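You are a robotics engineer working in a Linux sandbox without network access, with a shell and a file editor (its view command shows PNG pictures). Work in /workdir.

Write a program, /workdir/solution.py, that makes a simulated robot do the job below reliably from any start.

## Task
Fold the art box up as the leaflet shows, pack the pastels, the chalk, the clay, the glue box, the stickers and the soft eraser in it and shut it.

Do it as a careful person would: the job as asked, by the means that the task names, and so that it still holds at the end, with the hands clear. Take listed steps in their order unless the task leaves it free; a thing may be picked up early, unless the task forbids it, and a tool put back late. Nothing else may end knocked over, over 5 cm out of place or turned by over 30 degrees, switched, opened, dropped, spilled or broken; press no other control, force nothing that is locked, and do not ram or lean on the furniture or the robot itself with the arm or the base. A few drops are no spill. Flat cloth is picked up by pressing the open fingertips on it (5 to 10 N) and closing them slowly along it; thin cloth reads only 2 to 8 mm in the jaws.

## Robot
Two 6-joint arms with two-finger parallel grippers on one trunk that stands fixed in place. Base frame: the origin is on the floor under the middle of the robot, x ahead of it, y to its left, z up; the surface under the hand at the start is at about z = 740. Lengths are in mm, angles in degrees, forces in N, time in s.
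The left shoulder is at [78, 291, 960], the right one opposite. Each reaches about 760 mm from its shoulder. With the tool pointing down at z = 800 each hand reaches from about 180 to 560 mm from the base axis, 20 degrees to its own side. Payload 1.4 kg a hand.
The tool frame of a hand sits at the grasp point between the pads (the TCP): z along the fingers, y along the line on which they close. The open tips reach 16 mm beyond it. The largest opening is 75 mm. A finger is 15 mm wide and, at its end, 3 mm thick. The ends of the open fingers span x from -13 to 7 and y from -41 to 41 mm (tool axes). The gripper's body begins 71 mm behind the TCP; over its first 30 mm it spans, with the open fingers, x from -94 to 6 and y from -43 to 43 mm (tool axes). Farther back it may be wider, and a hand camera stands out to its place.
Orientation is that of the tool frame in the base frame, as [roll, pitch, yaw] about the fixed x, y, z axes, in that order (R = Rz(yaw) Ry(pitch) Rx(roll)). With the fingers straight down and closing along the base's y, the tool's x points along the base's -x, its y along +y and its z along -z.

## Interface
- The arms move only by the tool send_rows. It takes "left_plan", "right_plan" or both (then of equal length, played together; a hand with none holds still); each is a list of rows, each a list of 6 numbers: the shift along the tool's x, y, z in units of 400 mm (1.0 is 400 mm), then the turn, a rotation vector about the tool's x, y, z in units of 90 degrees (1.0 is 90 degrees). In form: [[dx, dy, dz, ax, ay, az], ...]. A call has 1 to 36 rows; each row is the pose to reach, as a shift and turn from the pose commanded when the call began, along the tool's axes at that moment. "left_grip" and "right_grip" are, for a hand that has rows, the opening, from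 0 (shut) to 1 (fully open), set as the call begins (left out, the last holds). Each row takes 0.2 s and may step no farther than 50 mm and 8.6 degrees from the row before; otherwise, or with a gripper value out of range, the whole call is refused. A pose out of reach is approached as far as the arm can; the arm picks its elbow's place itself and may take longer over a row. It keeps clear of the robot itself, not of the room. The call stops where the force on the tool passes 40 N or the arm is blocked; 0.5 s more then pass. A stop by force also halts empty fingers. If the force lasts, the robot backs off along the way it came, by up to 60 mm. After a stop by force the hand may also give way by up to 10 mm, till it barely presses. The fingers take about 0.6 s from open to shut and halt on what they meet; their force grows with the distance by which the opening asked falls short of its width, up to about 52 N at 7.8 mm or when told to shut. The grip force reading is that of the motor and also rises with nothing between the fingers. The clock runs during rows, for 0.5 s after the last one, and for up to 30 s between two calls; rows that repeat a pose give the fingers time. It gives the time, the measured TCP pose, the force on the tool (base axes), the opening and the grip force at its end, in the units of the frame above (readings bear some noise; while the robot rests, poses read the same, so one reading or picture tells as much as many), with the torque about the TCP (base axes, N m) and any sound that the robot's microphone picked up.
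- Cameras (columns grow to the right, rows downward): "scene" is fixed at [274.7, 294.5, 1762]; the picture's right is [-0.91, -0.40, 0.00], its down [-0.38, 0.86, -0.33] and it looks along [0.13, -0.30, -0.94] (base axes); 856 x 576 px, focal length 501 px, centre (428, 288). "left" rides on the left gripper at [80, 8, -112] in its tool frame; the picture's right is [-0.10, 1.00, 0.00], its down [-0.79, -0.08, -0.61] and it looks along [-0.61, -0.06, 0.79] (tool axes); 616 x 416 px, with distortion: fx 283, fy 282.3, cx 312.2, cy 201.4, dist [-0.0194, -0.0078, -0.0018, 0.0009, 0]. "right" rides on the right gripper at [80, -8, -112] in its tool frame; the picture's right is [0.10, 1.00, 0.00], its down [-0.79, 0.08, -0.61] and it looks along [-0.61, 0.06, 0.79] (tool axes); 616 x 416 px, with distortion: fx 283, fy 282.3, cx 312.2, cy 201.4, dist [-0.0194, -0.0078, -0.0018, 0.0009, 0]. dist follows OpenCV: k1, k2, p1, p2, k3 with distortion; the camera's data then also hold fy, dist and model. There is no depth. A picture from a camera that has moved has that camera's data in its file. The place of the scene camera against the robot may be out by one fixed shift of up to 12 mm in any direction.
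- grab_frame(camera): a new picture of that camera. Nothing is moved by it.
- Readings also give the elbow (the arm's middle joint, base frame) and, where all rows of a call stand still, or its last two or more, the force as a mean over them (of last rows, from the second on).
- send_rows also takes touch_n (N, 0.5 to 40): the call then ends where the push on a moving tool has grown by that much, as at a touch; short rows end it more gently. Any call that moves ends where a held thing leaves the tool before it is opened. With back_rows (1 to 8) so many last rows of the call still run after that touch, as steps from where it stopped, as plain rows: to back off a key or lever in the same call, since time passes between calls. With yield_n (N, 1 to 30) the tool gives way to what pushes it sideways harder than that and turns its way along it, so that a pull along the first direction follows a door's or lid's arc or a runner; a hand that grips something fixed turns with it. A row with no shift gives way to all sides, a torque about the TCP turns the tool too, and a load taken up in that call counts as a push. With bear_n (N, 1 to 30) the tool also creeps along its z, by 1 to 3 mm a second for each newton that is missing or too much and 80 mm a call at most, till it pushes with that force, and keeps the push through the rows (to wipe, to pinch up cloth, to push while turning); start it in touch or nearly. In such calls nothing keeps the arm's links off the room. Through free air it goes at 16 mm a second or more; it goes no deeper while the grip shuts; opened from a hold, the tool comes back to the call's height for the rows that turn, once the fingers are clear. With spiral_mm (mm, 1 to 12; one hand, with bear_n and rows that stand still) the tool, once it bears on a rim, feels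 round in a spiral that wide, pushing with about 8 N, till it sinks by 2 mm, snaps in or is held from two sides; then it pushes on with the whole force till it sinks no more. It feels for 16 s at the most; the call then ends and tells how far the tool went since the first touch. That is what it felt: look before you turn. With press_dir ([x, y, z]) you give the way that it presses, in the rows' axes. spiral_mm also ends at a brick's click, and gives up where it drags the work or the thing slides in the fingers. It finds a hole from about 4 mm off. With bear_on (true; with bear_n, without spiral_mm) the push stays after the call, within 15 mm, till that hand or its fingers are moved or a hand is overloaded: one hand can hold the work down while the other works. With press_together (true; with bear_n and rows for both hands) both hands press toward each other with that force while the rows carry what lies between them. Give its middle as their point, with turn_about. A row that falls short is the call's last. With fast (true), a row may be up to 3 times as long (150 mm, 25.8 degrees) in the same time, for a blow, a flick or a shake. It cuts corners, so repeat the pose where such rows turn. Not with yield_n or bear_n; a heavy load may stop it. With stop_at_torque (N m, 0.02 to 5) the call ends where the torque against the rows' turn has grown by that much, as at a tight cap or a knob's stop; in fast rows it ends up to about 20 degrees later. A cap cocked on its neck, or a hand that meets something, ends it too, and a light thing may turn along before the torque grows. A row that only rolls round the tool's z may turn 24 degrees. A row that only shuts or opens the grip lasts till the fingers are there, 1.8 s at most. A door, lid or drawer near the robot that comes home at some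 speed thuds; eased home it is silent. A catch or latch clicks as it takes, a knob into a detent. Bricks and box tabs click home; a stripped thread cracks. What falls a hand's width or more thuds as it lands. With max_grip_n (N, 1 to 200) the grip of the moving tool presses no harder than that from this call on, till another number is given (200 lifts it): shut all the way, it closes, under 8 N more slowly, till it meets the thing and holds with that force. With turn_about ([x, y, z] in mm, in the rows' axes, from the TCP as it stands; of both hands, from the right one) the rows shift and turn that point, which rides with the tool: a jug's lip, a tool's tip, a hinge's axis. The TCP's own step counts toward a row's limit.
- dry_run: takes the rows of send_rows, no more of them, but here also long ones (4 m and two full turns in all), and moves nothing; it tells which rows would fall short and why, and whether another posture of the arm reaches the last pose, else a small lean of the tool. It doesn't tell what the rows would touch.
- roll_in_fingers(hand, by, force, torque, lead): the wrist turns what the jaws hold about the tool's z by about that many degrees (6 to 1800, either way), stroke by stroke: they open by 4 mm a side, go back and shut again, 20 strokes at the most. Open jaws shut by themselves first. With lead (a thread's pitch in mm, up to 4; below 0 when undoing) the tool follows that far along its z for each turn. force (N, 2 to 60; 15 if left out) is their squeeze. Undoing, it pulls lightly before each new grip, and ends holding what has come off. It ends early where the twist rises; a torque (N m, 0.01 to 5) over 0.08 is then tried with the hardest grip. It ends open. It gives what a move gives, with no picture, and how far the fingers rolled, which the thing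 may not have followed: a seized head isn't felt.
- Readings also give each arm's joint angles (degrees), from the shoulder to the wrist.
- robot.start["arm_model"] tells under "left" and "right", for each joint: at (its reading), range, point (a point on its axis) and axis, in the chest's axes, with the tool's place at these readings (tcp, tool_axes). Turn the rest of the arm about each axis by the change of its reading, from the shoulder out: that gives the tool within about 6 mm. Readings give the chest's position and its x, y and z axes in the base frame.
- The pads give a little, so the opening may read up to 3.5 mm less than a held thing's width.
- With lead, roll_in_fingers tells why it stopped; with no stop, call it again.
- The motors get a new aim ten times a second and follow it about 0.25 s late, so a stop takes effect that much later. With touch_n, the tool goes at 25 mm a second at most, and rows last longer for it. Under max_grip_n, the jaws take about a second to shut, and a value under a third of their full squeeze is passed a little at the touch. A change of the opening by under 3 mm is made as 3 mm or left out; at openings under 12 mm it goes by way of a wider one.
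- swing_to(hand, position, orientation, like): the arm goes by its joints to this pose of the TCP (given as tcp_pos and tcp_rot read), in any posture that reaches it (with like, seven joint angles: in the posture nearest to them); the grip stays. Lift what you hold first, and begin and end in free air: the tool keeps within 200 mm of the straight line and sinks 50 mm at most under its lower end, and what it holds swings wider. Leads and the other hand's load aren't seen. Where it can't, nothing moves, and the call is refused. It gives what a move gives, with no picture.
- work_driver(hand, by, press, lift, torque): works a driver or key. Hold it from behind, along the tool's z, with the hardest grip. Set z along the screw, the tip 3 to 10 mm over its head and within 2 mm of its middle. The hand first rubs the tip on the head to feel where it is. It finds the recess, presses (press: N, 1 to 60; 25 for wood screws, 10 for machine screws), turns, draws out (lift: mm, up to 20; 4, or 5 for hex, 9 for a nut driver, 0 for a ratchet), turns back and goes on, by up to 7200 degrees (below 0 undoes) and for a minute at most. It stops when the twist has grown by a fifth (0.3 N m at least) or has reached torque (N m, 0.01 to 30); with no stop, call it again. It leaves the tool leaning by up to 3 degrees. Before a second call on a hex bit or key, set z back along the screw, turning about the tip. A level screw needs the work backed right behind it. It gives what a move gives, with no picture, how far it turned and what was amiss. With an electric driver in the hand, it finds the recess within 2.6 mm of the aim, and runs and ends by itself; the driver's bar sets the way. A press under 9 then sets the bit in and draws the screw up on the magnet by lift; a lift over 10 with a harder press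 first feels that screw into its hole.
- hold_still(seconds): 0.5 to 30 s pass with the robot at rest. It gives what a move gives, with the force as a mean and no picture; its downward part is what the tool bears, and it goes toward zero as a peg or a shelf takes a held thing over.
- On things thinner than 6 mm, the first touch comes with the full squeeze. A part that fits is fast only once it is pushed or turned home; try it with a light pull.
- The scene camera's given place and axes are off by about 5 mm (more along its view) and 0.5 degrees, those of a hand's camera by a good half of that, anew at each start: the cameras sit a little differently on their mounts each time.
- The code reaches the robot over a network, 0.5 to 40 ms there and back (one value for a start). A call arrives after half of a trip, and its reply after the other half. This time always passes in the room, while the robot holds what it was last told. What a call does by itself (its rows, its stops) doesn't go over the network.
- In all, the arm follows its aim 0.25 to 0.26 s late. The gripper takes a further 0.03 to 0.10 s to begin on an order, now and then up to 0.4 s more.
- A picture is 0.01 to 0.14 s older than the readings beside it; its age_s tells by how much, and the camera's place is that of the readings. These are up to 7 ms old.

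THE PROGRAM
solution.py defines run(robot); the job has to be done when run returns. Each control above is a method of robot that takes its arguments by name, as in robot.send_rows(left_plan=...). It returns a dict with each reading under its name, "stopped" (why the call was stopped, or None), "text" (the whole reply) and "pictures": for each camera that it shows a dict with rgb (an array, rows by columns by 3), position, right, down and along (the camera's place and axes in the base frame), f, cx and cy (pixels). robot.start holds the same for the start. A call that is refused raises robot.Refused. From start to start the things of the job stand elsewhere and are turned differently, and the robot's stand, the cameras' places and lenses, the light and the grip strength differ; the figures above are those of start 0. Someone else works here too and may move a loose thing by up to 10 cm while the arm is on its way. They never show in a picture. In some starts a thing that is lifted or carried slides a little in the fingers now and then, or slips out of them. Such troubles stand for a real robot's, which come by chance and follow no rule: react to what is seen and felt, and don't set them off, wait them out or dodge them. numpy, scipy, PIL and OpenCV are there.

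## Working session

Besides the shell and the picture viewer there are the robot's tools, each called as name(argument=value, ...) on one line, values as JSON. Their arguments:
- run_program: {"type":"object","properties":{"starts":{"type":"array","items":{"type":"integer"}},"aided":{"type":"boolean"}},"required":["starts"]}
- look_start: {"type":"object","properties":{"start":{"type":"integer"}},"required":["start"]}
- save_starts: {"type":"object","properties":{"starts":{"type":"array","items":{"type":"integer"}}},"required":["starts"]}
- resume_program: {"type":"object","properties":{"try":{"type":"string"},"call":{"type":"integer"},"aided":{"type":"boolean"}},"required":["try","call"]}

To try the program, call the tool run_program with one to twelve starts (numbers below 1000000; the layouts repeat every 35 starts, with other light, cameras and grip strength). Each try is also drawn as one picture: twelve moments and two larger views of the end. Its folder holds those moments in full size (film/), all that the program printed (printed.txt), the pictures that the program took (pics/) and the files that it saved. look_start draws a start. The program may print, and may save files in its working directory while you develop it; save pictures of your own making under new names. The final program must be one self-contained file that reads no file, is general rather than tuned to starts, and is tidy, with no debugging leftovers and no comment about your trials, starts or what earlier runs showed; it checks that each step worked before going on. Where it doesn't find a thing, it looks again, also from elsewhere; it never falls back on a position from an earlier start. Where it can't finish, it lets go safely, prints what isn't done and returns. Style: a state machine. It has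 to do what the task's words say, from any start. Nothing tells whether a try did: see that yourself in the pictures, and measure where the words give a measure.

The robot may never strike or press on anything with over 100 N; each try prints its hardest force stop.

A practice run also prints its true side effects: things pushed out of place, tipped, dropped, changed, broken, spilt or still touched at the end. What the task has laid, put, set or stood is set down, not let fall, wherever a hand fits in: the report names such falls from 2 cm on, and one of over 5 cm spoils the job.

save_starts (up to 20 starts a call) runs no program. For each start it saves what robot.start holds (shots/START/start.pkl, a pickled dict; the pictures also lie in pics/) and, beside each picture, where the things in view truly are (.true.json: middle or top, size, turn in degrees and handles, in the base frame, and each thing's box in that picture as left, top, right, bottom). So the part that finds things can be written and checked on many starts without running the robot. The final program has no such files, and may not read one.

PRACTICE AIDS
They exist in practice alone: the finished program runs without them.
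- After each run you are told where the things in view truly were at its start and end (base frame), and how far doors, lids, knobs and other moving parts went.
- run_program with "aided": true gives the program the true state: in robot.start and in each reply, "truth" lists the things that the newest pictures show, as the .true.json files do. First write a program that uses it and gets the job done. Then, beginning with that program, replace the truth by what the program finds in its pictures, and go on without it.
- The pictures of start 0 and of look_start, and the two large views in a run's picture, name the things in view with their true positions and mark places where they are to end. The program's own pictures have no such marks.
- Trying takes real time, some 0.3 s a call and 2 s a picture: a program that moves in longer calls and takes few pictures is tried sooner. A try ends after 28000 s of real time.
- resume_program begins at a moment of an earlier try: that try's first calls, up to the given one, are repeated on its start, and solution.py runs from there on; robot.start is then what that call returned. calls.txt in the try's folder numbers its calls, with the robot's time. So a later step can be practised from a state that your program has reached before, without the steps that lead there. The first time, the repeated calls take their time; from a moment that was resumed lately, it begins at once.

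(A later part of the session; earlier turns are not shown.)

```bash
cd /workdir; cat src/h_moves.py
```

```text
# ---------------------------------------------------------------- the hands' paths, in the box's frame

FRONT_GRIP = aim(DOWN, [-1, 0, 0])
FRONT_HOLD = tip_at([0, -83.2, 18], FRONT_GRIP)
REST = {'left': pose([330, 300, 960], FRONT_GRIP), 'right': pose([330, -300, 960], FRONT_GRIP)}


def placed(box):
    """The same box in its own frame."""
    return box.but(np.eye(4))


# One way to do something: at each step of its path the box's state, the jaws' opening and the other hand's pose.
Way = namedtuple('Way', 'worth states path openings partner', defaults=[None])


def poses_of(path):
    return np.array([step.pose for step in path])


def hand_down(heading=0, pitch=0, roll=0, spin=0):
    """Fingers down with the camera looking along heading; pitch tips them ahead and roll to the left."""
    return Rz(heading) @ Ry(-pitch) @ Rx(roll) @ Rz(spin) @ FRONT_GRIP


def press_path(x, y, R, force):
    """The fingertips come down on the card and hold it on the table."""
    T = tip_at([x, y, CARD / 2], R)
    return [Step(up(T, 40)), Step(up(T, 8)), Step(T), Step(T, (0, 0, -force))]


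HOOK_OPENING = 40
# lift of the card, lean, roll and heading of the hand, push along the card and across it, advance under the card
HOOK_SIDE = ((4, 8, -4, 8, 4.5, 0.5, 0), (4, 8, 25, 8, 4.5, 0.5, 0), (7, 18, 25, -3, 4.5, 0.7, 0),
             (15, 22, 25, -3, 4, 1, 3), (22, 35, 28, 0, 2, 1.5, 10), (25, 42, 28, 0, 0, 1.5, 28))
HOOK_FRONT = ((7, 8, -4, 8, 7, 1.5, 0), (7, 8, 25, 8, 7, 1.5, 0), (11, 18, 25, -3, 7, 2, 0), (22, 25, 20, -3, 5, 3, 5),
              (40, 30, 10, 0, 2, 3, 14), (65, 20, 0, 0, 0, 3, 18), (92, 0, 0, 0, 0, 3, 20))


def hook_path(edge, reach, stages, hand):
    """One fingertip comes down beside an edge that lies on the table, bears on it, lifts it and slips under it.

    The frame edge lies on the table with x into the card, which turns about a crease that is reach away.
    """
    corner = (-7.3, hand * HOOK_OPENING / 2, TIP[2])

    def at(lift, lean, roll, heading, push, across, advance, height=0):
        R = Rz(-heading * hand) @ Ry(-lean) @ Rx(roll * hand) @ aim(DOWN, [0, -hand, 0])
        radius = reach - advance
        T = tip_at([reach - radius * cos(lift), 0, radius * sin(lift) + height], R, corner)
        return Step(T, Ry(lift) @ [push, 0, across], corner).moved(edge)

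    flat = (0, 8, -4, 8)
    return [at(*flat, 0, 0, -10, 35), at(*flat, 0, 0, -8, 10), at(*flat, 0, 0, -8), at(*flat, 0, -3, -8),
            at(*flat, 0, -3, 0), at(*flat, stages[0][4], -3, 0)] + [at(*stage) for stage in stages]


def side_hook_path(along, hand):
    return hook_path(pose([-154.3, along, -CARD / 2]), 255.8, HOOK_SIDE, hand)


def front_hook_path(along):
    return hook_path(pose([along, -196.6, -CARD / 2], Rz(90)), 110, HOOK_FRONT, -1)


def about_far(angle):
    """The motion that turns the blank up about the far side's crease."""
    return about([101.5, 0, 0], Ry(angle))


def turned_up(grip, angle):
    """The hand that holds the near side, with the blank turned up farther by an angle; the hand turns less."""
    return tip_at(app(about_far(angle) @ grip, TIP), Ry(angle / 3) @ grip[:3, :3])


def far_press_ways(hand):
    """The ways to hold the far side down while the other hand (1 the right, -1 the left) turns the blank up."""
    states, ways = [Box(about_far(angle), {'far': angle}) for angle in (0, 0, 25, 47)], []
    for y in (65, 75, 110, 130):
        hook = [step.pose for step in side_hook_path(hand * (y - 80), hand)]
        hook = [hook[0], hook[7], hook[-1], turned_up(hook[-1] @ pose([0, 18 * hand, 0]), 27)]
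        for pitch, heading, spin in itertools.product((30, 38, 46, 54), (-85, -65, -45, -25), range(-75, 76, 25)):
            path = press_path(126, hand * y, hand_down(hand * heading, pitch, 0, spin), 18)
            ways.append(Way(-pitch / 6 - abs(spin) / 30 - (y - 65) / 10, states, path, [0] * 4, hook))
    return ways


def carry_path(grip, start, end):
    """The hand, with this grip on the near side, drags the blank between two places and folds that side."""
    stages = [(0, 75, 45), (0.25, 79, 41), (0.5, 83, 37), (0.75, 87, 33), (1, 90, 30), (1, 90, -2)]
    stages += [(1, angle, -3) for angle in (100, 110, 120)] + [(1, angle, -1) for angle in (105, 90, 75, 64)]
    path = [up(Box(blend(start, end, part), {'near': angle})['near'] @ grip, height) for part, angle, height in stages]
    return path + [path[-1] @ pose([0, 0, -50])]


def side_push_paths(box, side):
    """One finger raises a side by its edge, then pushes it far over so that it springs back upright."""
    box, out = placed(box), 1 if side == 'far' else -1
    start, opening = box.angles[side], 40

    def turned(angle):
        return (box.but(**{side: angle})[side] @ pinch(0, 0, -28 * out, -out))[:3, :3]

    finger = opening / 2 * np.sign(turned(90)[0, 1] * out)

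    def by_edge(angle, turn, height, clear=0, force=0):
        R, edge = turned(turn), app(box.but(**{side: angle})[side], [52.8, -20 * out, 0])
        point = (-3, finger, TIP[2] + (edge[2] + CARD / 2 - height) / R[2, 2])
        return Step(tip_at(edge + [clear * out, 0, 0], R, point), (-force * sin(turn) * out, 0, force * cos(turn)), point)

    def by_face(angle, force=0, u=42, n=-CARD / 2):
        face, point = box.but(**{side: angle})[side], (5, finger, TIP[2])
        return Step(tip_at(app(face, [u, -15 * out, n]), turned(90), point), face[:3, 2] * force, point)

    if start < 40:
        begin = by_edge(start, 80, 6, 10)
        way = [Step(up(begin.pose, 70)), begin, by_edge(start, 80, 5, 0, 2), by_edge(35, 80, 10, 0, 6),
               by_edge(50, 80, 17, 0, 8), by_edge(70, 85, 24, 0, 7), by_edge(88, 90, 32, 0, 6), by_face(100, 6, 34),
               by_face(112, 6, 34), by_face(95, 2, 34), by_edge(75, 90, 34), by_edge(58, 90, 34, 6)]
        start = 58
    else:
        begin = by_edge(start, 90, 34, 12)
        way = [Step(up(begin.pose, 45)), begin]
    way += [by_edge(min(start, 80), 90, 36), by_edge(80, 90, 42, 0, 1.5)]
    way += [by_face(*stage) for stage in ((92, 2.5), (105, 4), (120, 5.5), (135, 6.5), (145, 11), (155, 17), (165, 21))]
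    back = [by_face(*stage) for stage in ((150, 8), (135, 3), (120, 2), (105, 1), (92, 0))]
    return way, back + [by_face(84, n=-5), Step(up(by_face(84, n=-8).pose, 45))]


def roll_paths(box):
    """The inner finger rolls the inner wall over the ears; each path comes with the opening of the jaws."""
    box = placed(box)

    def at(front, roll, lean, opening, force=0, u=40, shift=(0, 0, 0)):
        wall, point = box.but(front=front, top=roll / 2, inner=roll / 2)['inner'], (-3, opening / 2 + 1.5, TIP[2])
        return Step(tip_at(app(wall, [u, 0, -3]) + shift, Rx(lean) @ FRONT_GRIP, point), wall[:3, 2] * force, point)

    start = box.angles['front']
    way = [at(start, 0, 30, 60, shift=(0, -32, 40)), at(start, 0, 30, 60, shift=(0, -30, -4)), at(start, 0, 30, 60)]
    way += [at(front, 0, 30, 60, force) for front, force in ((60, 1.5), (75, 2), (90, 3)) if front > start]
    way += [at(90, roll, lean, 60, 7) for roll, lean in ((15, 30), (30, 28), (45, 26), (60, 22), (75, 18), (90, 14), (105, 8))]
    return [(way, 60)] + [([at(90, roll, lean, w, 7)], w) for roll, lean, w in ((120, 0, 56), (135, -8, 50), (150, -14, 42))]


def clamp_step(depth, lean=0, force=0, y=-83.2):
    """The jaws that deep over the doubled front wall, leaning about its top."""
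    point = (0, 0, TIP[2] - depth)
    return Step(tip_at([0, y, 53], Rx(lean) @ FRONT_GRIP, point), (0, 0, -force), point)


FOLD_OPENING, FOLD_ENTRY = 44, 45
FLAP_GRIPS = [pinch(32, v, slant, camera) for v, slant in ((-50, -40), (0, -20), (0, 0), (0, 20), (50, 40)) for camera in (1, -1)]


def course(box, farthest, rest, floor=None):
    """The states of the box on its way to the farthest angles, and on to those at which it is let go."""
    def toward(first, angles, part):
        return first.but(**{name: first.angles[name] * (1 - part) + angle * part for name, angle in angles.items()})

    states = [toward(box, farthest, part) for part in np.linspace(0, 1, 13)]
    if floor is not None:
        states = [state.but(blend(box.floor, floor, min(k / 6, 1))) for k, state in enumerate(states)]
    return states + [toward(states[-1], rest, part) for part in np.linspace(0, 1, 6)[1:]]


def let_go_at(farthest):
    """Where to let go of a crease: a little before the angle to which it springs back."""
    return farthest / 2 + 16


def tilted(floor, angle):
    """The floor, turned up about its front edge."""
    return floor @ about([0, -88, -CARD / 2], Rx(angle))


def fold_way(panel, grip, worth, states):
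    """The hand slips over a panel and follows it through the states."""
    path, clear = [box[panel] @ grip for box in states], pose([0, 0, -FOLD_ENTRY])
    return Way(worth, states[:1] + states + states[-1:], steps([path[0] @ clear] + path + [path[-1] @ clear]),
               [FOLD_OPENING] * 2 + [3] * (len(states) - 1) + [25])


def ear_ways(box, ear, ends=(158, 152, 100, 85, 70)):
    """The ways to twist an ear in: all at once, or only part of the way."""
    box, upward = placed(box), np.sign(box[ear][2, 1])
    now = box.angles[ear]
    return [fold_way(ear, pinch(43, 7 * upward, slant * upward, camera), (end - 158) / 2 - lead / 4,
                     course(box.but(**{ear: now + lead}), {ear: end}, {ear: let_go_at(end)}))
            for slant in (78, 90, 105) for camera in (1, -1) for lead in (0, 10) for end in ends if end > now + 45]


FLOOR_PRESS = press_path(0, 78, aim([0.2, -0.7, -1], [0, 1, 0]), 20)


def sweep_way(box, ear, lean, camera):
    """One finger sweeps an ear round into the box, and the jaws press it flat on its side wall."""
    box = placed(box)
    side, end = np.sign(box[ear][:2, 3])
    R = aim([0, -sin(lean) * end, -cos(lean)], [0, camera * end, 0])
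    start = min(box.angles[ear], 20)
    stages = [(start, 24, 62)] + [(angle, 11, 62) for angle in np.linspace(start, 135, 9)]
    path = []
    for angle, clear, opening in stages:
        frame, point = box.but(**{ear: angle})[ear], (-7, np.sign(-side * R[0, 1]) * (opening / 2 + 5), TIP[2] - 18)
        push = 0.5 + max(angle, 0) / 150 if clear < 20 else 0
        path.append(Step(tip_at([*app(frame, [35, 0, -clear])[:2], 46], R, point), frame[:3, 2] * push, point))
    shut = tip_at([side * 100, end * 47, 28], R)
    angles, _, openings = zip(stages[0], *stages, (178, 0, 0), (90, 0, 40))
    return Way(lean * camera / 30, [box.but(**{ear: angle}) for angle in angles],
               [Step(up(path[0].pose, 55))] + path + [Step(shut), Step(up(shut, 60))], openings)


def sweep_ways(box, ear):
    return [sweep_way(box, ear, lean, camera) for lean in (0, 15, 30) for camera in (1, -1)]


# the back wall's and the lid's angles, the fingertips' distance from the lid's crease and from its face, their lean and push
LID_RAISING = ((45, 0, 142, 11, 60, 0.3), (60, 4, 135, 5, 60, 0.5), (70, 8, 110, 4, 58, 0.8), (80, 10, 85, 4, 56, 1),
               (90, 12, 70, 4, 55, 1.5))
LID_LOWERING = ((90, 22, 75, 4, 55, 1.8), (90, 35, 85, 4, 52, 1.9), (90, 50, 100, 4, 46, 1.9), (90, 63, 112, 3, 40, 1.9))
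LID_TUCKING = ((90, 70, 116, 3, 35, 5), (90, 78, 118, 3, 35, 8))
HORN_OPENING, HORN_LEANS = 21, (44, 20)


def lid_step(box, heading, back, lid, along, clear, lean, force):
    """The shut fingers push on the lid's outer face."""
    face = placed(box).but(back=back, lid=lid)['lid']
    return Step(tip_at(app(face, [along, 0, -clear]), Rz(heading) @ Rx(-lean) @ FRONT_GRIP), face[:3, 2] * force)


def horn_step(lean, depth=8, push=0, press=0):
    """The leaning jaws straddle the front wall: one finger stops the box, and the other is a shoehorn for the flap."""
    point = (0, HORN_OPENING / 2, TIP[2] - depth)
    return Step(tip_at([0, -78.4, 54.5], Rx(lean) @ FRONT_GRIP, point), (0, push, -press), point)


def closing_ways(box):
    """The left hand's ways to push the lid shut, with what the right hand does meanwhile."""
    ways, box = [], placed(box)
    stages = [(box.angles['back'], 0, 145, 22, 60, 0), *LID_RAISING, *LID_LOWERING, *LID_TUCKING, (90, 90, 118, 2, 35, 0)]
    states = [box.but(back=back, lid=lid) for back, lid, *_ in stages[:1] + stages]
    far, steep = (horn_step(lean).pose for lean in HORN_LEANS)
    partner = [FRONT_HOLD] * (2 + len(LID_RAISING)) + [far] * len(LID_LOWERING) + [steep] * len(LID_TUCKING) + [far @ pose([0, 0, -35])]
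    for heading in (0, -15, 15, -30, 30):
        path = [lid_step(box, heading, *stage) for stage in stages]
        ways.append(Way(-abs(heading) / 4, states, [Step(path[0].pose @ pose([0, 0, -45]))] + path, [0] * len(states), partner))
    return ways


FRONT_HOOKS = (0, 30, 60)


@functools.cache
def tray_ways(along):
    """What the right hand has to do to make the tray, while the left holds it: for each step, the ways of which it needs one."""
    flat = Box(np.eye(4))
    tray = flat.but(near=89, far=89, front=44)
    paths = [sum(side_push_paths(flat.but(far=20), 'far'), []), sum(side_push_paths(flat.but(near=62), 'near'), []),
             sum([path for path, _ in roll_paths(tray)], []) + [clamp_step(29, -13), clamp_step(36)], front_hook_path(along)]
    choices = [[Way(0, [flat] * len(path), path, [HOOK_OPENING] * len(path))] for path in paths]
    for ear in ('far_front_ear', 'near_front_ear'):
        choices += [ear_ways(tray.but(front=0, **{ear: now}), ear, [end]) for now, end in ((-38, 70), (45, 152))]
    return [[way._replace(partner=[FLOOR_PRESS[-1].pose] * len(way.path)) for way in ways] for ways in choices]


Grasp = namedtuple('Grasp', 'worth pose held width')  # the hand in the thing's frame as it comes, and as it holds it


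def grasps(size):
    """The ways to grip a lying thing from above."""
    found = []
    for turn, pitch, roll in itertools.product((0, 90, 180, 270), (0, -12, 12, -24, 24, -34, 34, -43, 43), (0, -7, 7, -14, 14)):
        width = size[1 - turn // 90 % 2]
        if width < 62 and width * abs(sin(roll)) < size[2] - 7:
            point = 0, 0, 3 + 7 * abs(sin(pitch)) + width / 2 * abs(sin(roll)) - size[2] / 2
            worth = -abs(pitch) / 5 - abs(roll) / 2 - (width - size[1]) / 8
            found.append(Grasp(worth, tip_at(point, hand_down(turn, pitch, roll)), tip_at(point, hand_down(turn, pitch)), width))
    return found


def rakes(size):
    """The ways to draw a lying thing along by its far edge: (shift, the hand's path, opening), in the thing's frame."""
    for turn, pitch, length in itertools.product((0, 90, 180, 270), (25, 36, 46), (40, 70, 100, 130)):
        depth, face = size[turn // 90 % 2], size[1 - turn // 90 % 2]
        ahead, R = Rz(turn)[:, 0], hand_down(turn, pitch)
        path = [tip_at(ahead * (depth / 2 + beyond) + [0, 0, size[2] / 2 + height], R, (6, 0, 5))
                for beyond, height in ((12, 40), (12, 0), (-length / 2, 0), (-length, 0), (10 - length, 5), (10 - length, 45))]
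        yield -length * ahead, np.array(path), min(face - 16, 46)
```

```bash
cd /workdir; cat src/j_work.py
```

```text
# ---------------------------------------------------------------- working on the box

class Worker(Lookout):
    """Plans and does the single moves on the box."""
    hold = None  # the right hand's pose in the box's frame while it holds the front wall
    pressing = False  # whether the left hand holds the floor down

    def follow(self, arm, path, opening=None, **options):
        """Moves through steps that are given in the box's frame."""
        self.go({arm: steps(path, self.box.floor)}, {} if opening is None else {arm: opening}, **options)

    def approach(self, arm, path, opening):
        self.travel(arm, self.box.floor @ steps(path)[0].pose, opening)

    def lift_off(self, arm, height=60):
        self.go({arm: [up(arm.pose, 5), up(arm.pose, height)]})

    def hold_down(self, arm, path, opening):
        self.approach(arm, path, opening)
        self.follow(arm, path[1], wait=1)
        self.follow(arm, path[2:], stride=5, wait=1)

    def hook(self, arm, path):
        self.approach(arm, path, HOOK_OPENING)
        self.follow(arm, path[1], wait=1)
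        self.follow(arm, path[2:4], stride=5, wait=1)
        self.follow(arm, path[4:6], stride=5, wait=1)
        self.follow(arm, path[6:], stride=8, turn=5)

    def hold_floor(self):
        if not self.pressing:
            self.hold_down(self.left, FLOOR_PRESS, 60)
            self.pressing = True

    def hold_front(self):
        if self.hold is None:
            self.approach(self.right, up(FRONT_HOLD, 55), 28)
            self.follow(self.right, FRONT_HOLD, wait=1)
            self.grip(self.right, 0, max_grip_n=200)
            self.rep('front', self.right)
            if not 5 < self.right.opening < 14:
                raise Trouble('the front wall is not in the jaws')
            self.hold = FRONT_HOLD
        if self.pressing:
            self.lift_off(self.left, 70)
            self.pressing = False

    def release_front(self):
        if self.hold is not None:
            self.grip(self.right, 30)
            self.lift_off(self.right, 55)
            self.hold = None

    def room_for(self, box):
        """The least room round a box."""
        rim = rim_of(box)[::4]
        return min([block.room(rim, 0).min() for block in (Block(pose(TRUNK.mean(0)), TRUNK[1] - TRUNK[0]), *self.blocks.values())])

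    def places(self):
        """Where the box could be put, each place with its worth: the nearer, the better."""
        here = self.box.floor
        grid = itertools.product(range(345, 496, 25), range(-155, 96, 25), range(-38, 46, 8)) if self.hold is not None else ()
        places = [T for T in itertools.starmap(on_table, grid) if self.table.depth(T[:3, 3]) > 70]
        return [(0, here)] + [(-3 - gap(here, T) @ [0.02, 0.1], T) for T in places]

    def best_way(self, arm, ways, places=None):
        """The best of some ways to do a step: (worth, place for the box, way), or None."""
        partner, options, best = self.other(arm), [], None
        costs, spots = map(np.array, zip(*places or self.places()))

        @functools.cache
        def free(k):
            return k == 0 or min(self.room_for(self.box.but(blend(self.box.floor, spots[k], part))) for part in (1, 0.7, 0.35)) > 12

        for way in ways:
            if self.hold is not None and way.partner is None:
                way = way._replace(partner=[box.floor @ self.hold for box in way.states])
            slack = arm.solve(spots[:, None] @ poses_of(way.path))[1].min(1)
            if way.partner:
                slack = np.minimum(slack, partner.solve(spots[:, None] @ np.array(way.partner))[1].min(1))
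            options += [(way.worth + costs[k], min(slack[k], 12), k, way) for k in np.flatnonzero(slack > 2)]
        options = (option for option in sorted(options, key=lambda option: -option[0] - option[1]) if free(option[2]))
        for worth, margin, k, way in itertools.islice(options, 1500):
            least = max(2, best[0] - worth) if best else 2
            if best and margin <= least:
                break
            postures = arm.solve(spots[k] @ poses_of(way.path))[0]
            others = partner.solve(spots[k] @ np.array(way.partner))[0] if way.partner else [None] * len(postures)
            for box, q, opening, other in list(zip(way.states, postures, way.openings, others))[::-1]:
                box = box.but(spots[k] @ box.floor)
                margin = min(margin, self.room(arm, q, opening, box, other, PANELS))
                if other is not None and margin > least:
                    margin = min(margin, self.room(partner, other, 20, touching=PANELS, skip=[*PANELS, 'partner']))
                if self.hold is not None and margin > least:
                    margin = min(margin, self.room_for(box))
                if margin <= least:
                    break
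            else:
                best = worth + margin, spots[k], way
        return best

    def choose(self, arm, ways):
        """Chooses one of some ways to do a step and a place for the box, and takes the box there."""
        best = self.best_way(arm, ways)
        if best is None:
            raise Trouble(f'the {arm.name} hand cannot reach its work')
        worth, place, way = best
        self.log('plan', round(worth), *[(place[:2, 3].round(), round(yaw_of(place)))] * int(gap(place, self.box.floor).max() > 0.1))
        if gap(place, self.box.floor).max() > 0.1:
            self.present(place)
        return way

    def present(self, place):
        """Slides the box to a place by its front wall, its back raised off the table."""
        lift = 12 if self.box.angles['back'] < 15 else 3
        self.travel(self.left, pose([330, 380, 960], FRONT_GRIP))
        self.go({self.right: [floor @ self.hold for floor in (tilted(self.box.floor, lift), tilted(place, lift), place)]},
                turn=5, wait=1)
        self.box = self.box.but(place)
        self.look(back=(-5, 60))

    def fold(self, arm, panel, ways):
        """Grips a panel, takes the box through the states of one of the ways, and lets go."""
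        way = self.choose(arm, ways)
        grip = inv(way.states[1][panel]) @ way.path[1].pose
        states = [box.but(self.box.floor @ box.floor) for box in way.states[1:-1]]
        if gap(states[0].floor, self.box.floor)[1] > 5:
            self.go({self.right: states[0].floor @ self.hold}, turn=4, wait=1)
            self.box = self.box.but(states[0].floor)
            self.look(IN_HAND, back=(-20, 10))

        def both(states):
            paths = {arm: [box[panel] @ grip for box in states]}
            return paths if self.hold is None else {**paths, self.right: [box.floor @ self.hold for box in states]}

        entry = self.box[panel] @ grip
        self.travel(arm, entry @ pose([0, 0, -FOLD_ENTRY]), FOLD_OPENING)
        self.go({arm: entry}, wait=1)
        self.go(both(states[:1]), {arm: 0}, wait=3, max_grip_n=200)
        self.rep('grip', arm)
        self.go(both(states[1:13]), wait=1)
        self.rep('bent', arm)
        self.go(both(states[13:]), wait=1)
        self.box = states[-1]
        self.grip(arm, 12, 2)
        self.grip(arm, 25, 1)
        self.go({arm: arm.goal @ pose([0, 0, -FOLD_ENTRY])})

    def sweep(self, arm, way):
        self.approach(arm, way.path, way.openings[0])
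        self.follow(arm, way.path[1], wait=1)
        for opening, stage in itertools.groupby(zip(way.openings[2:], way.path[2:]), key=lambda pair: pair[0]):
            self.follow(arm, [step for _, step in stage], opening, stride=10, wait=0 if opening else 2, max_grip_n=200)
            self.rep(f'swept {opening}', arm)


# ---------------------------------------------------------------- moving things

GRIP_FORCE, OVER_WALLS = 12, 62
Load = namedtuple('Load', 'name pose size')  # what a hand carries, with its pose in the tool frame


class Mover(Worker):
    """Picks things up and sets them down."""

    def plan_move(self, name, targets, block=None):
        """The best arm, grasp and target (worth, pose) for moving a thing; None if there is none."""
        block, best = block or self.blocks[name], (-np.inf, None)
        choices, (worths, goals) = grasps(block.size), map(np.array, zip(*targets))
        for arm in (self.left, self.right):
            def margins(poses, openings, height):
                return np.min([self.margin(arm, up(poses, h), openings, touching=['floor'], skip=[name, 'partner'])
                               for h in (0, height / 2, height)] + [np.full(len(poses), 8)], 0)

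            picks = margins(block.pose @ np.array([g.pose for g in choices]), [min(g.width + 26, 75) for g in choices], 40)
            for grasp, margin in sorted(zip(choices, picks), key=lambda pair: -pair[0].worth - pair[1]):
                if margin > 2 and grasp.worth + margin + worths.max() + 8 > best[0]:
                    puts = margins(goals @ grasp.held, grasp.width + 8, OVER_WALLS)
                    scores = np.where(puts > 0, grasp.worth + margin + worths + puts, -np.inf)
                    best = max(best, (scores.max(), (arm, grasp, goals[scores.argmax()])), key=lambda pair: pair[0])
        return best[1]

    def plan_rake(self, name, targets):
        """The best way (arm, where the thing ends, path, opening) to draw a thing to where it can be picked up."""
        block, options = self.blocks[name], []
        others = [other for key, other in self.blocks.items() if key != name] + [self.box]
        outline = app(block.pose, np.array(list(itertools.product(np.linspace(-0.5, 0.5, 5), (-0.5, 0, 0.5), [0]))) * block.size)
        crowding = min(other.room(outline, 0).min() for other in others)
        for arm, (shift, path, opening) in itertools.product((self.left, self.right), rakes(block.size)):
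            shift, path = block.pose[:3, :3] @ shift, block.pose @ path
            swept = np.vstack([outline + part * shift for part in np.linspace(0.15, 1, 7)])
            room = min([other.room(swept, 0).min() for other in others] + [self.table.depth(swept).min() - 10])
            if room > min(8, crowding):
                margin = self.margin(arm, path, opening, touching=['floor'], skip=[name, 'partner']).min()
                end = Block(pose(shift) @ block.pose, block.size)
                gain = np.linalg.norm(block.pose[:2, 3] - arm.kin.base[:2]) - np.linalg.norm(end.pose[:2, 3] - arm.kin.base[:2])
                if margin > 2:
                    options.append((min(margin, 10) + min(room, 30) / 3 + gain / 20, gain, (arm, end, path, opening)))
        options.sort(key=lambda option: -option[0])
        plans = itertools.chain((plan for _, _, plan in options if self.plan_move(name, targets, plan[1])),
                                (plan for _, gain, plan in options if gain > 25))
        return next(plans, None)

    def hover(self, arm, T, opening):
        """Goes to where the hand's camera sees what lies at a grasp, and takes pictures."""
        poses = np.array([T @ pose([0, 0, -back]) for back in range(120, 39, -20)])
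        self.travel(arm, poses[np.argmax(np.minimum(self.margin(arm, poses, opening), 8))], opening)
        return [self.see(arm.camera), self.see(self.scene)]

    def settle(self, arm, T):
        """Goes to a pose close by and takes out what the arm's friction leaves it short by."""
        self.go({arm: T}, stride=10, wait=1)
        miss = (T[:3, 3] - arm.pose[:3, 3]) * [1, 1, 0]
        if np.linalg.norm(miss) > 1.5:
            self.go({arm: pose(miss) @ T}, wait=1)

    def still_there(self, arm, name, T):
        """Looks at a thing from over a pose, and tells whether it lies as it was thought to."""
        before = self.blocks[name]
        self.rest(self.other(arm))
        self.find_again(name, self.hover(arm, T, 75))
        block = self.blocks[name] = self.blocks[name].aligned(before)
        self.log('  pick', name, arm.side, gap(block.pose, before.pose))
        return block.size == before.size and (gap(block.pose, before.pose) < [8, 8]).all()

    def rake(self, name, arm, end, path, opening):
        before = self.blocks[name]
        if self.still_there(arm, name, path[1]):
            path = pose(self.blocks[name].pose[:3, 3] - before.pose[:3, 3]) @ path
            self.travel(arm, path[0], opening)
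            self.settle(arm, path[1])
            self.rep('behind ' + name, arm)
            self.go({arm: list(path[2:])}, stride=10)
            self.blocks[name] = end

    def grasp(self, name, arm, grasp):
        """Tries to pick a thing up, and tells whether it is in the hand."""
        if not self.still_there(arm, name, self.blocks[name].pose @ grasp.pose):
            return False
        T = self.blocks[name].pose @ grasp.pose
        self.travel(arm, up(T, 32), min(grasp.width + 26, 75))
        self.settle(arm, T)
        self.rep('at ' + name, arm)
        if arm.pose[2, 3] < T[2, 3] + 7:
            self.grip(arm, 0, 6, max_grip_n=GRIP_FORCE)
        if abs(arm.opening - grasp.width + 1.5) < 5:
            arm.load = Load(name, inv(grasp.held), self.blocks.pop(name).size)
        else:
            self.grip(arm, min(grasp.width + 26, 75))
        self.go({arm: [up(T, 15), up(T, 40)]}, stride=10)
        self.rep('lifted', arm)
        return arm.load is not None

    def pick(self, name, targets):
        """Picks a thing up, after drawing it nearer if need be. Gives the arm, the grasp and the target, or None."""
        for _ in range(7):
            plan = self.plan_move(name, targets)
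            if plan is None:
                plan = self.plan_rake(name, targets)
                if plan is None:
                    return None
                self.log('rake', name, self.blocks[name].pose[:2, 3].round(), plan[1].pose[:2, 3].round())
                self.rake(name, *plan)
            elif self.grasp(name, *plan[:2]):
                return plan
        raise Trouble(f'the {name} does not come into the hand')

    def move_thing(self, name, targets):
        """Takes a thing to one of the targets and looks where it lies; False if there is no way to."""
        plan = self.pick(name, targets)
        if plan is None:
            return False
        arm, grasp, target = plan
        T, size = target @ grasp.held, arm.load.size
        self.travel(arm, up(T, OVER_WALLS))
        self.settle(arm, up(T, 12))
        self.go({arm: Step(pose((T[:3, 3] - arm.pose[:3, 3]) * [0.5, 0.5, 0]) @ T, (0, 0, -2))}, stride=4, wait=1)
        self.rep('put', arm)
        self.grip(arm, grasp.width + 8)
        arm.load, self.blocks[name] = None, Block(target, size)
        self.go({arm: [up(T, 20), up(T, OVER_WALLS)]}, stride=12)
        self.find_again(name, self.hover(arm, T, 75), target[2, 3] - size[2] / 2 - TABLE)
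        self.log('  put', name, gap(self.blocks[name].aligned(Block(target, size)).pose, target))
        return True

    def free_spots(self, name, boxes):
        """The best places (worth, pose) on the table for a thing, clear of the other things and of the box in these states."""
        block = self.blocks[name]
        radius = np.hypot(*block.size[:2]) / 2
        spots = np.array(list(itertools.product(range(250, 541, 20), range(-500, 521, 20), [TABLE + block.size[2] / 2])))
        room = np.min([other.room(spots, radius + 25 * (key == 'table')) for key, other in self.blocks.items() if key != name]
                      + [box.room(spots, radius + 10) for box in boxes] + [self.table.depth(spots) - radius + 20], 0)
        worth = np.minimum(room, 40) / 4 - np.linalg.norm(spots - block.pose[:3, 3], axis=1) / 60
        return [(worth[k], pose(spots[k], Rz(yaw))) for k in np.argsort(-worth)[:40] if room[k] > 20 for yaw in range(0, 360, 90)]

    def park(self, name, boxes):
        spots = self.free_spots(name, boxes)
        if not spots or not self.move_thing(name, spots):
            raise Trouble(f'the {name} cannot be moved to a better place')

    def let_go(self, arm):
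        """Frees a hand after trouble: what it carries is set down where it is, and it backs away."""
        load, arm.load = arm.load, None
        if load is not None:
            T = arm.pose @ load.pose
            self.blocks[load.name] = Block(pose([*T[:2, 3], TABLE + load.size[2] / 2], Rz(yaw_of(T))), load.size)
            if arm.opening > 20 and 'left the tool' not in str(self.reply['stopped']):
                with contextlib.suppress(Trouble):
                    self.go({arm: up(arm.pose, self.blocks[load.name].pose[2, 3] - T[2, 3])}, touch_n=6)
        with contextlib.suppress(Trouble):
            self.go({arm: arm.pose}, {arm: min(arm.opening + 20, 75)}, wait=3, max_grip_n=200)
            if arm.pose[2, 3] < TABLE + 130:
                ways = np.array([up(arm.pose @ pose([0, 0, -back]), 60 - back) for back in (60, 40, 20, 0)])
                self.go({arm: ways[np.argmax(np.minimum(self.margin(arm, ways, arm.opening, touching=()), 10))]}, stride=12)
        return load
```

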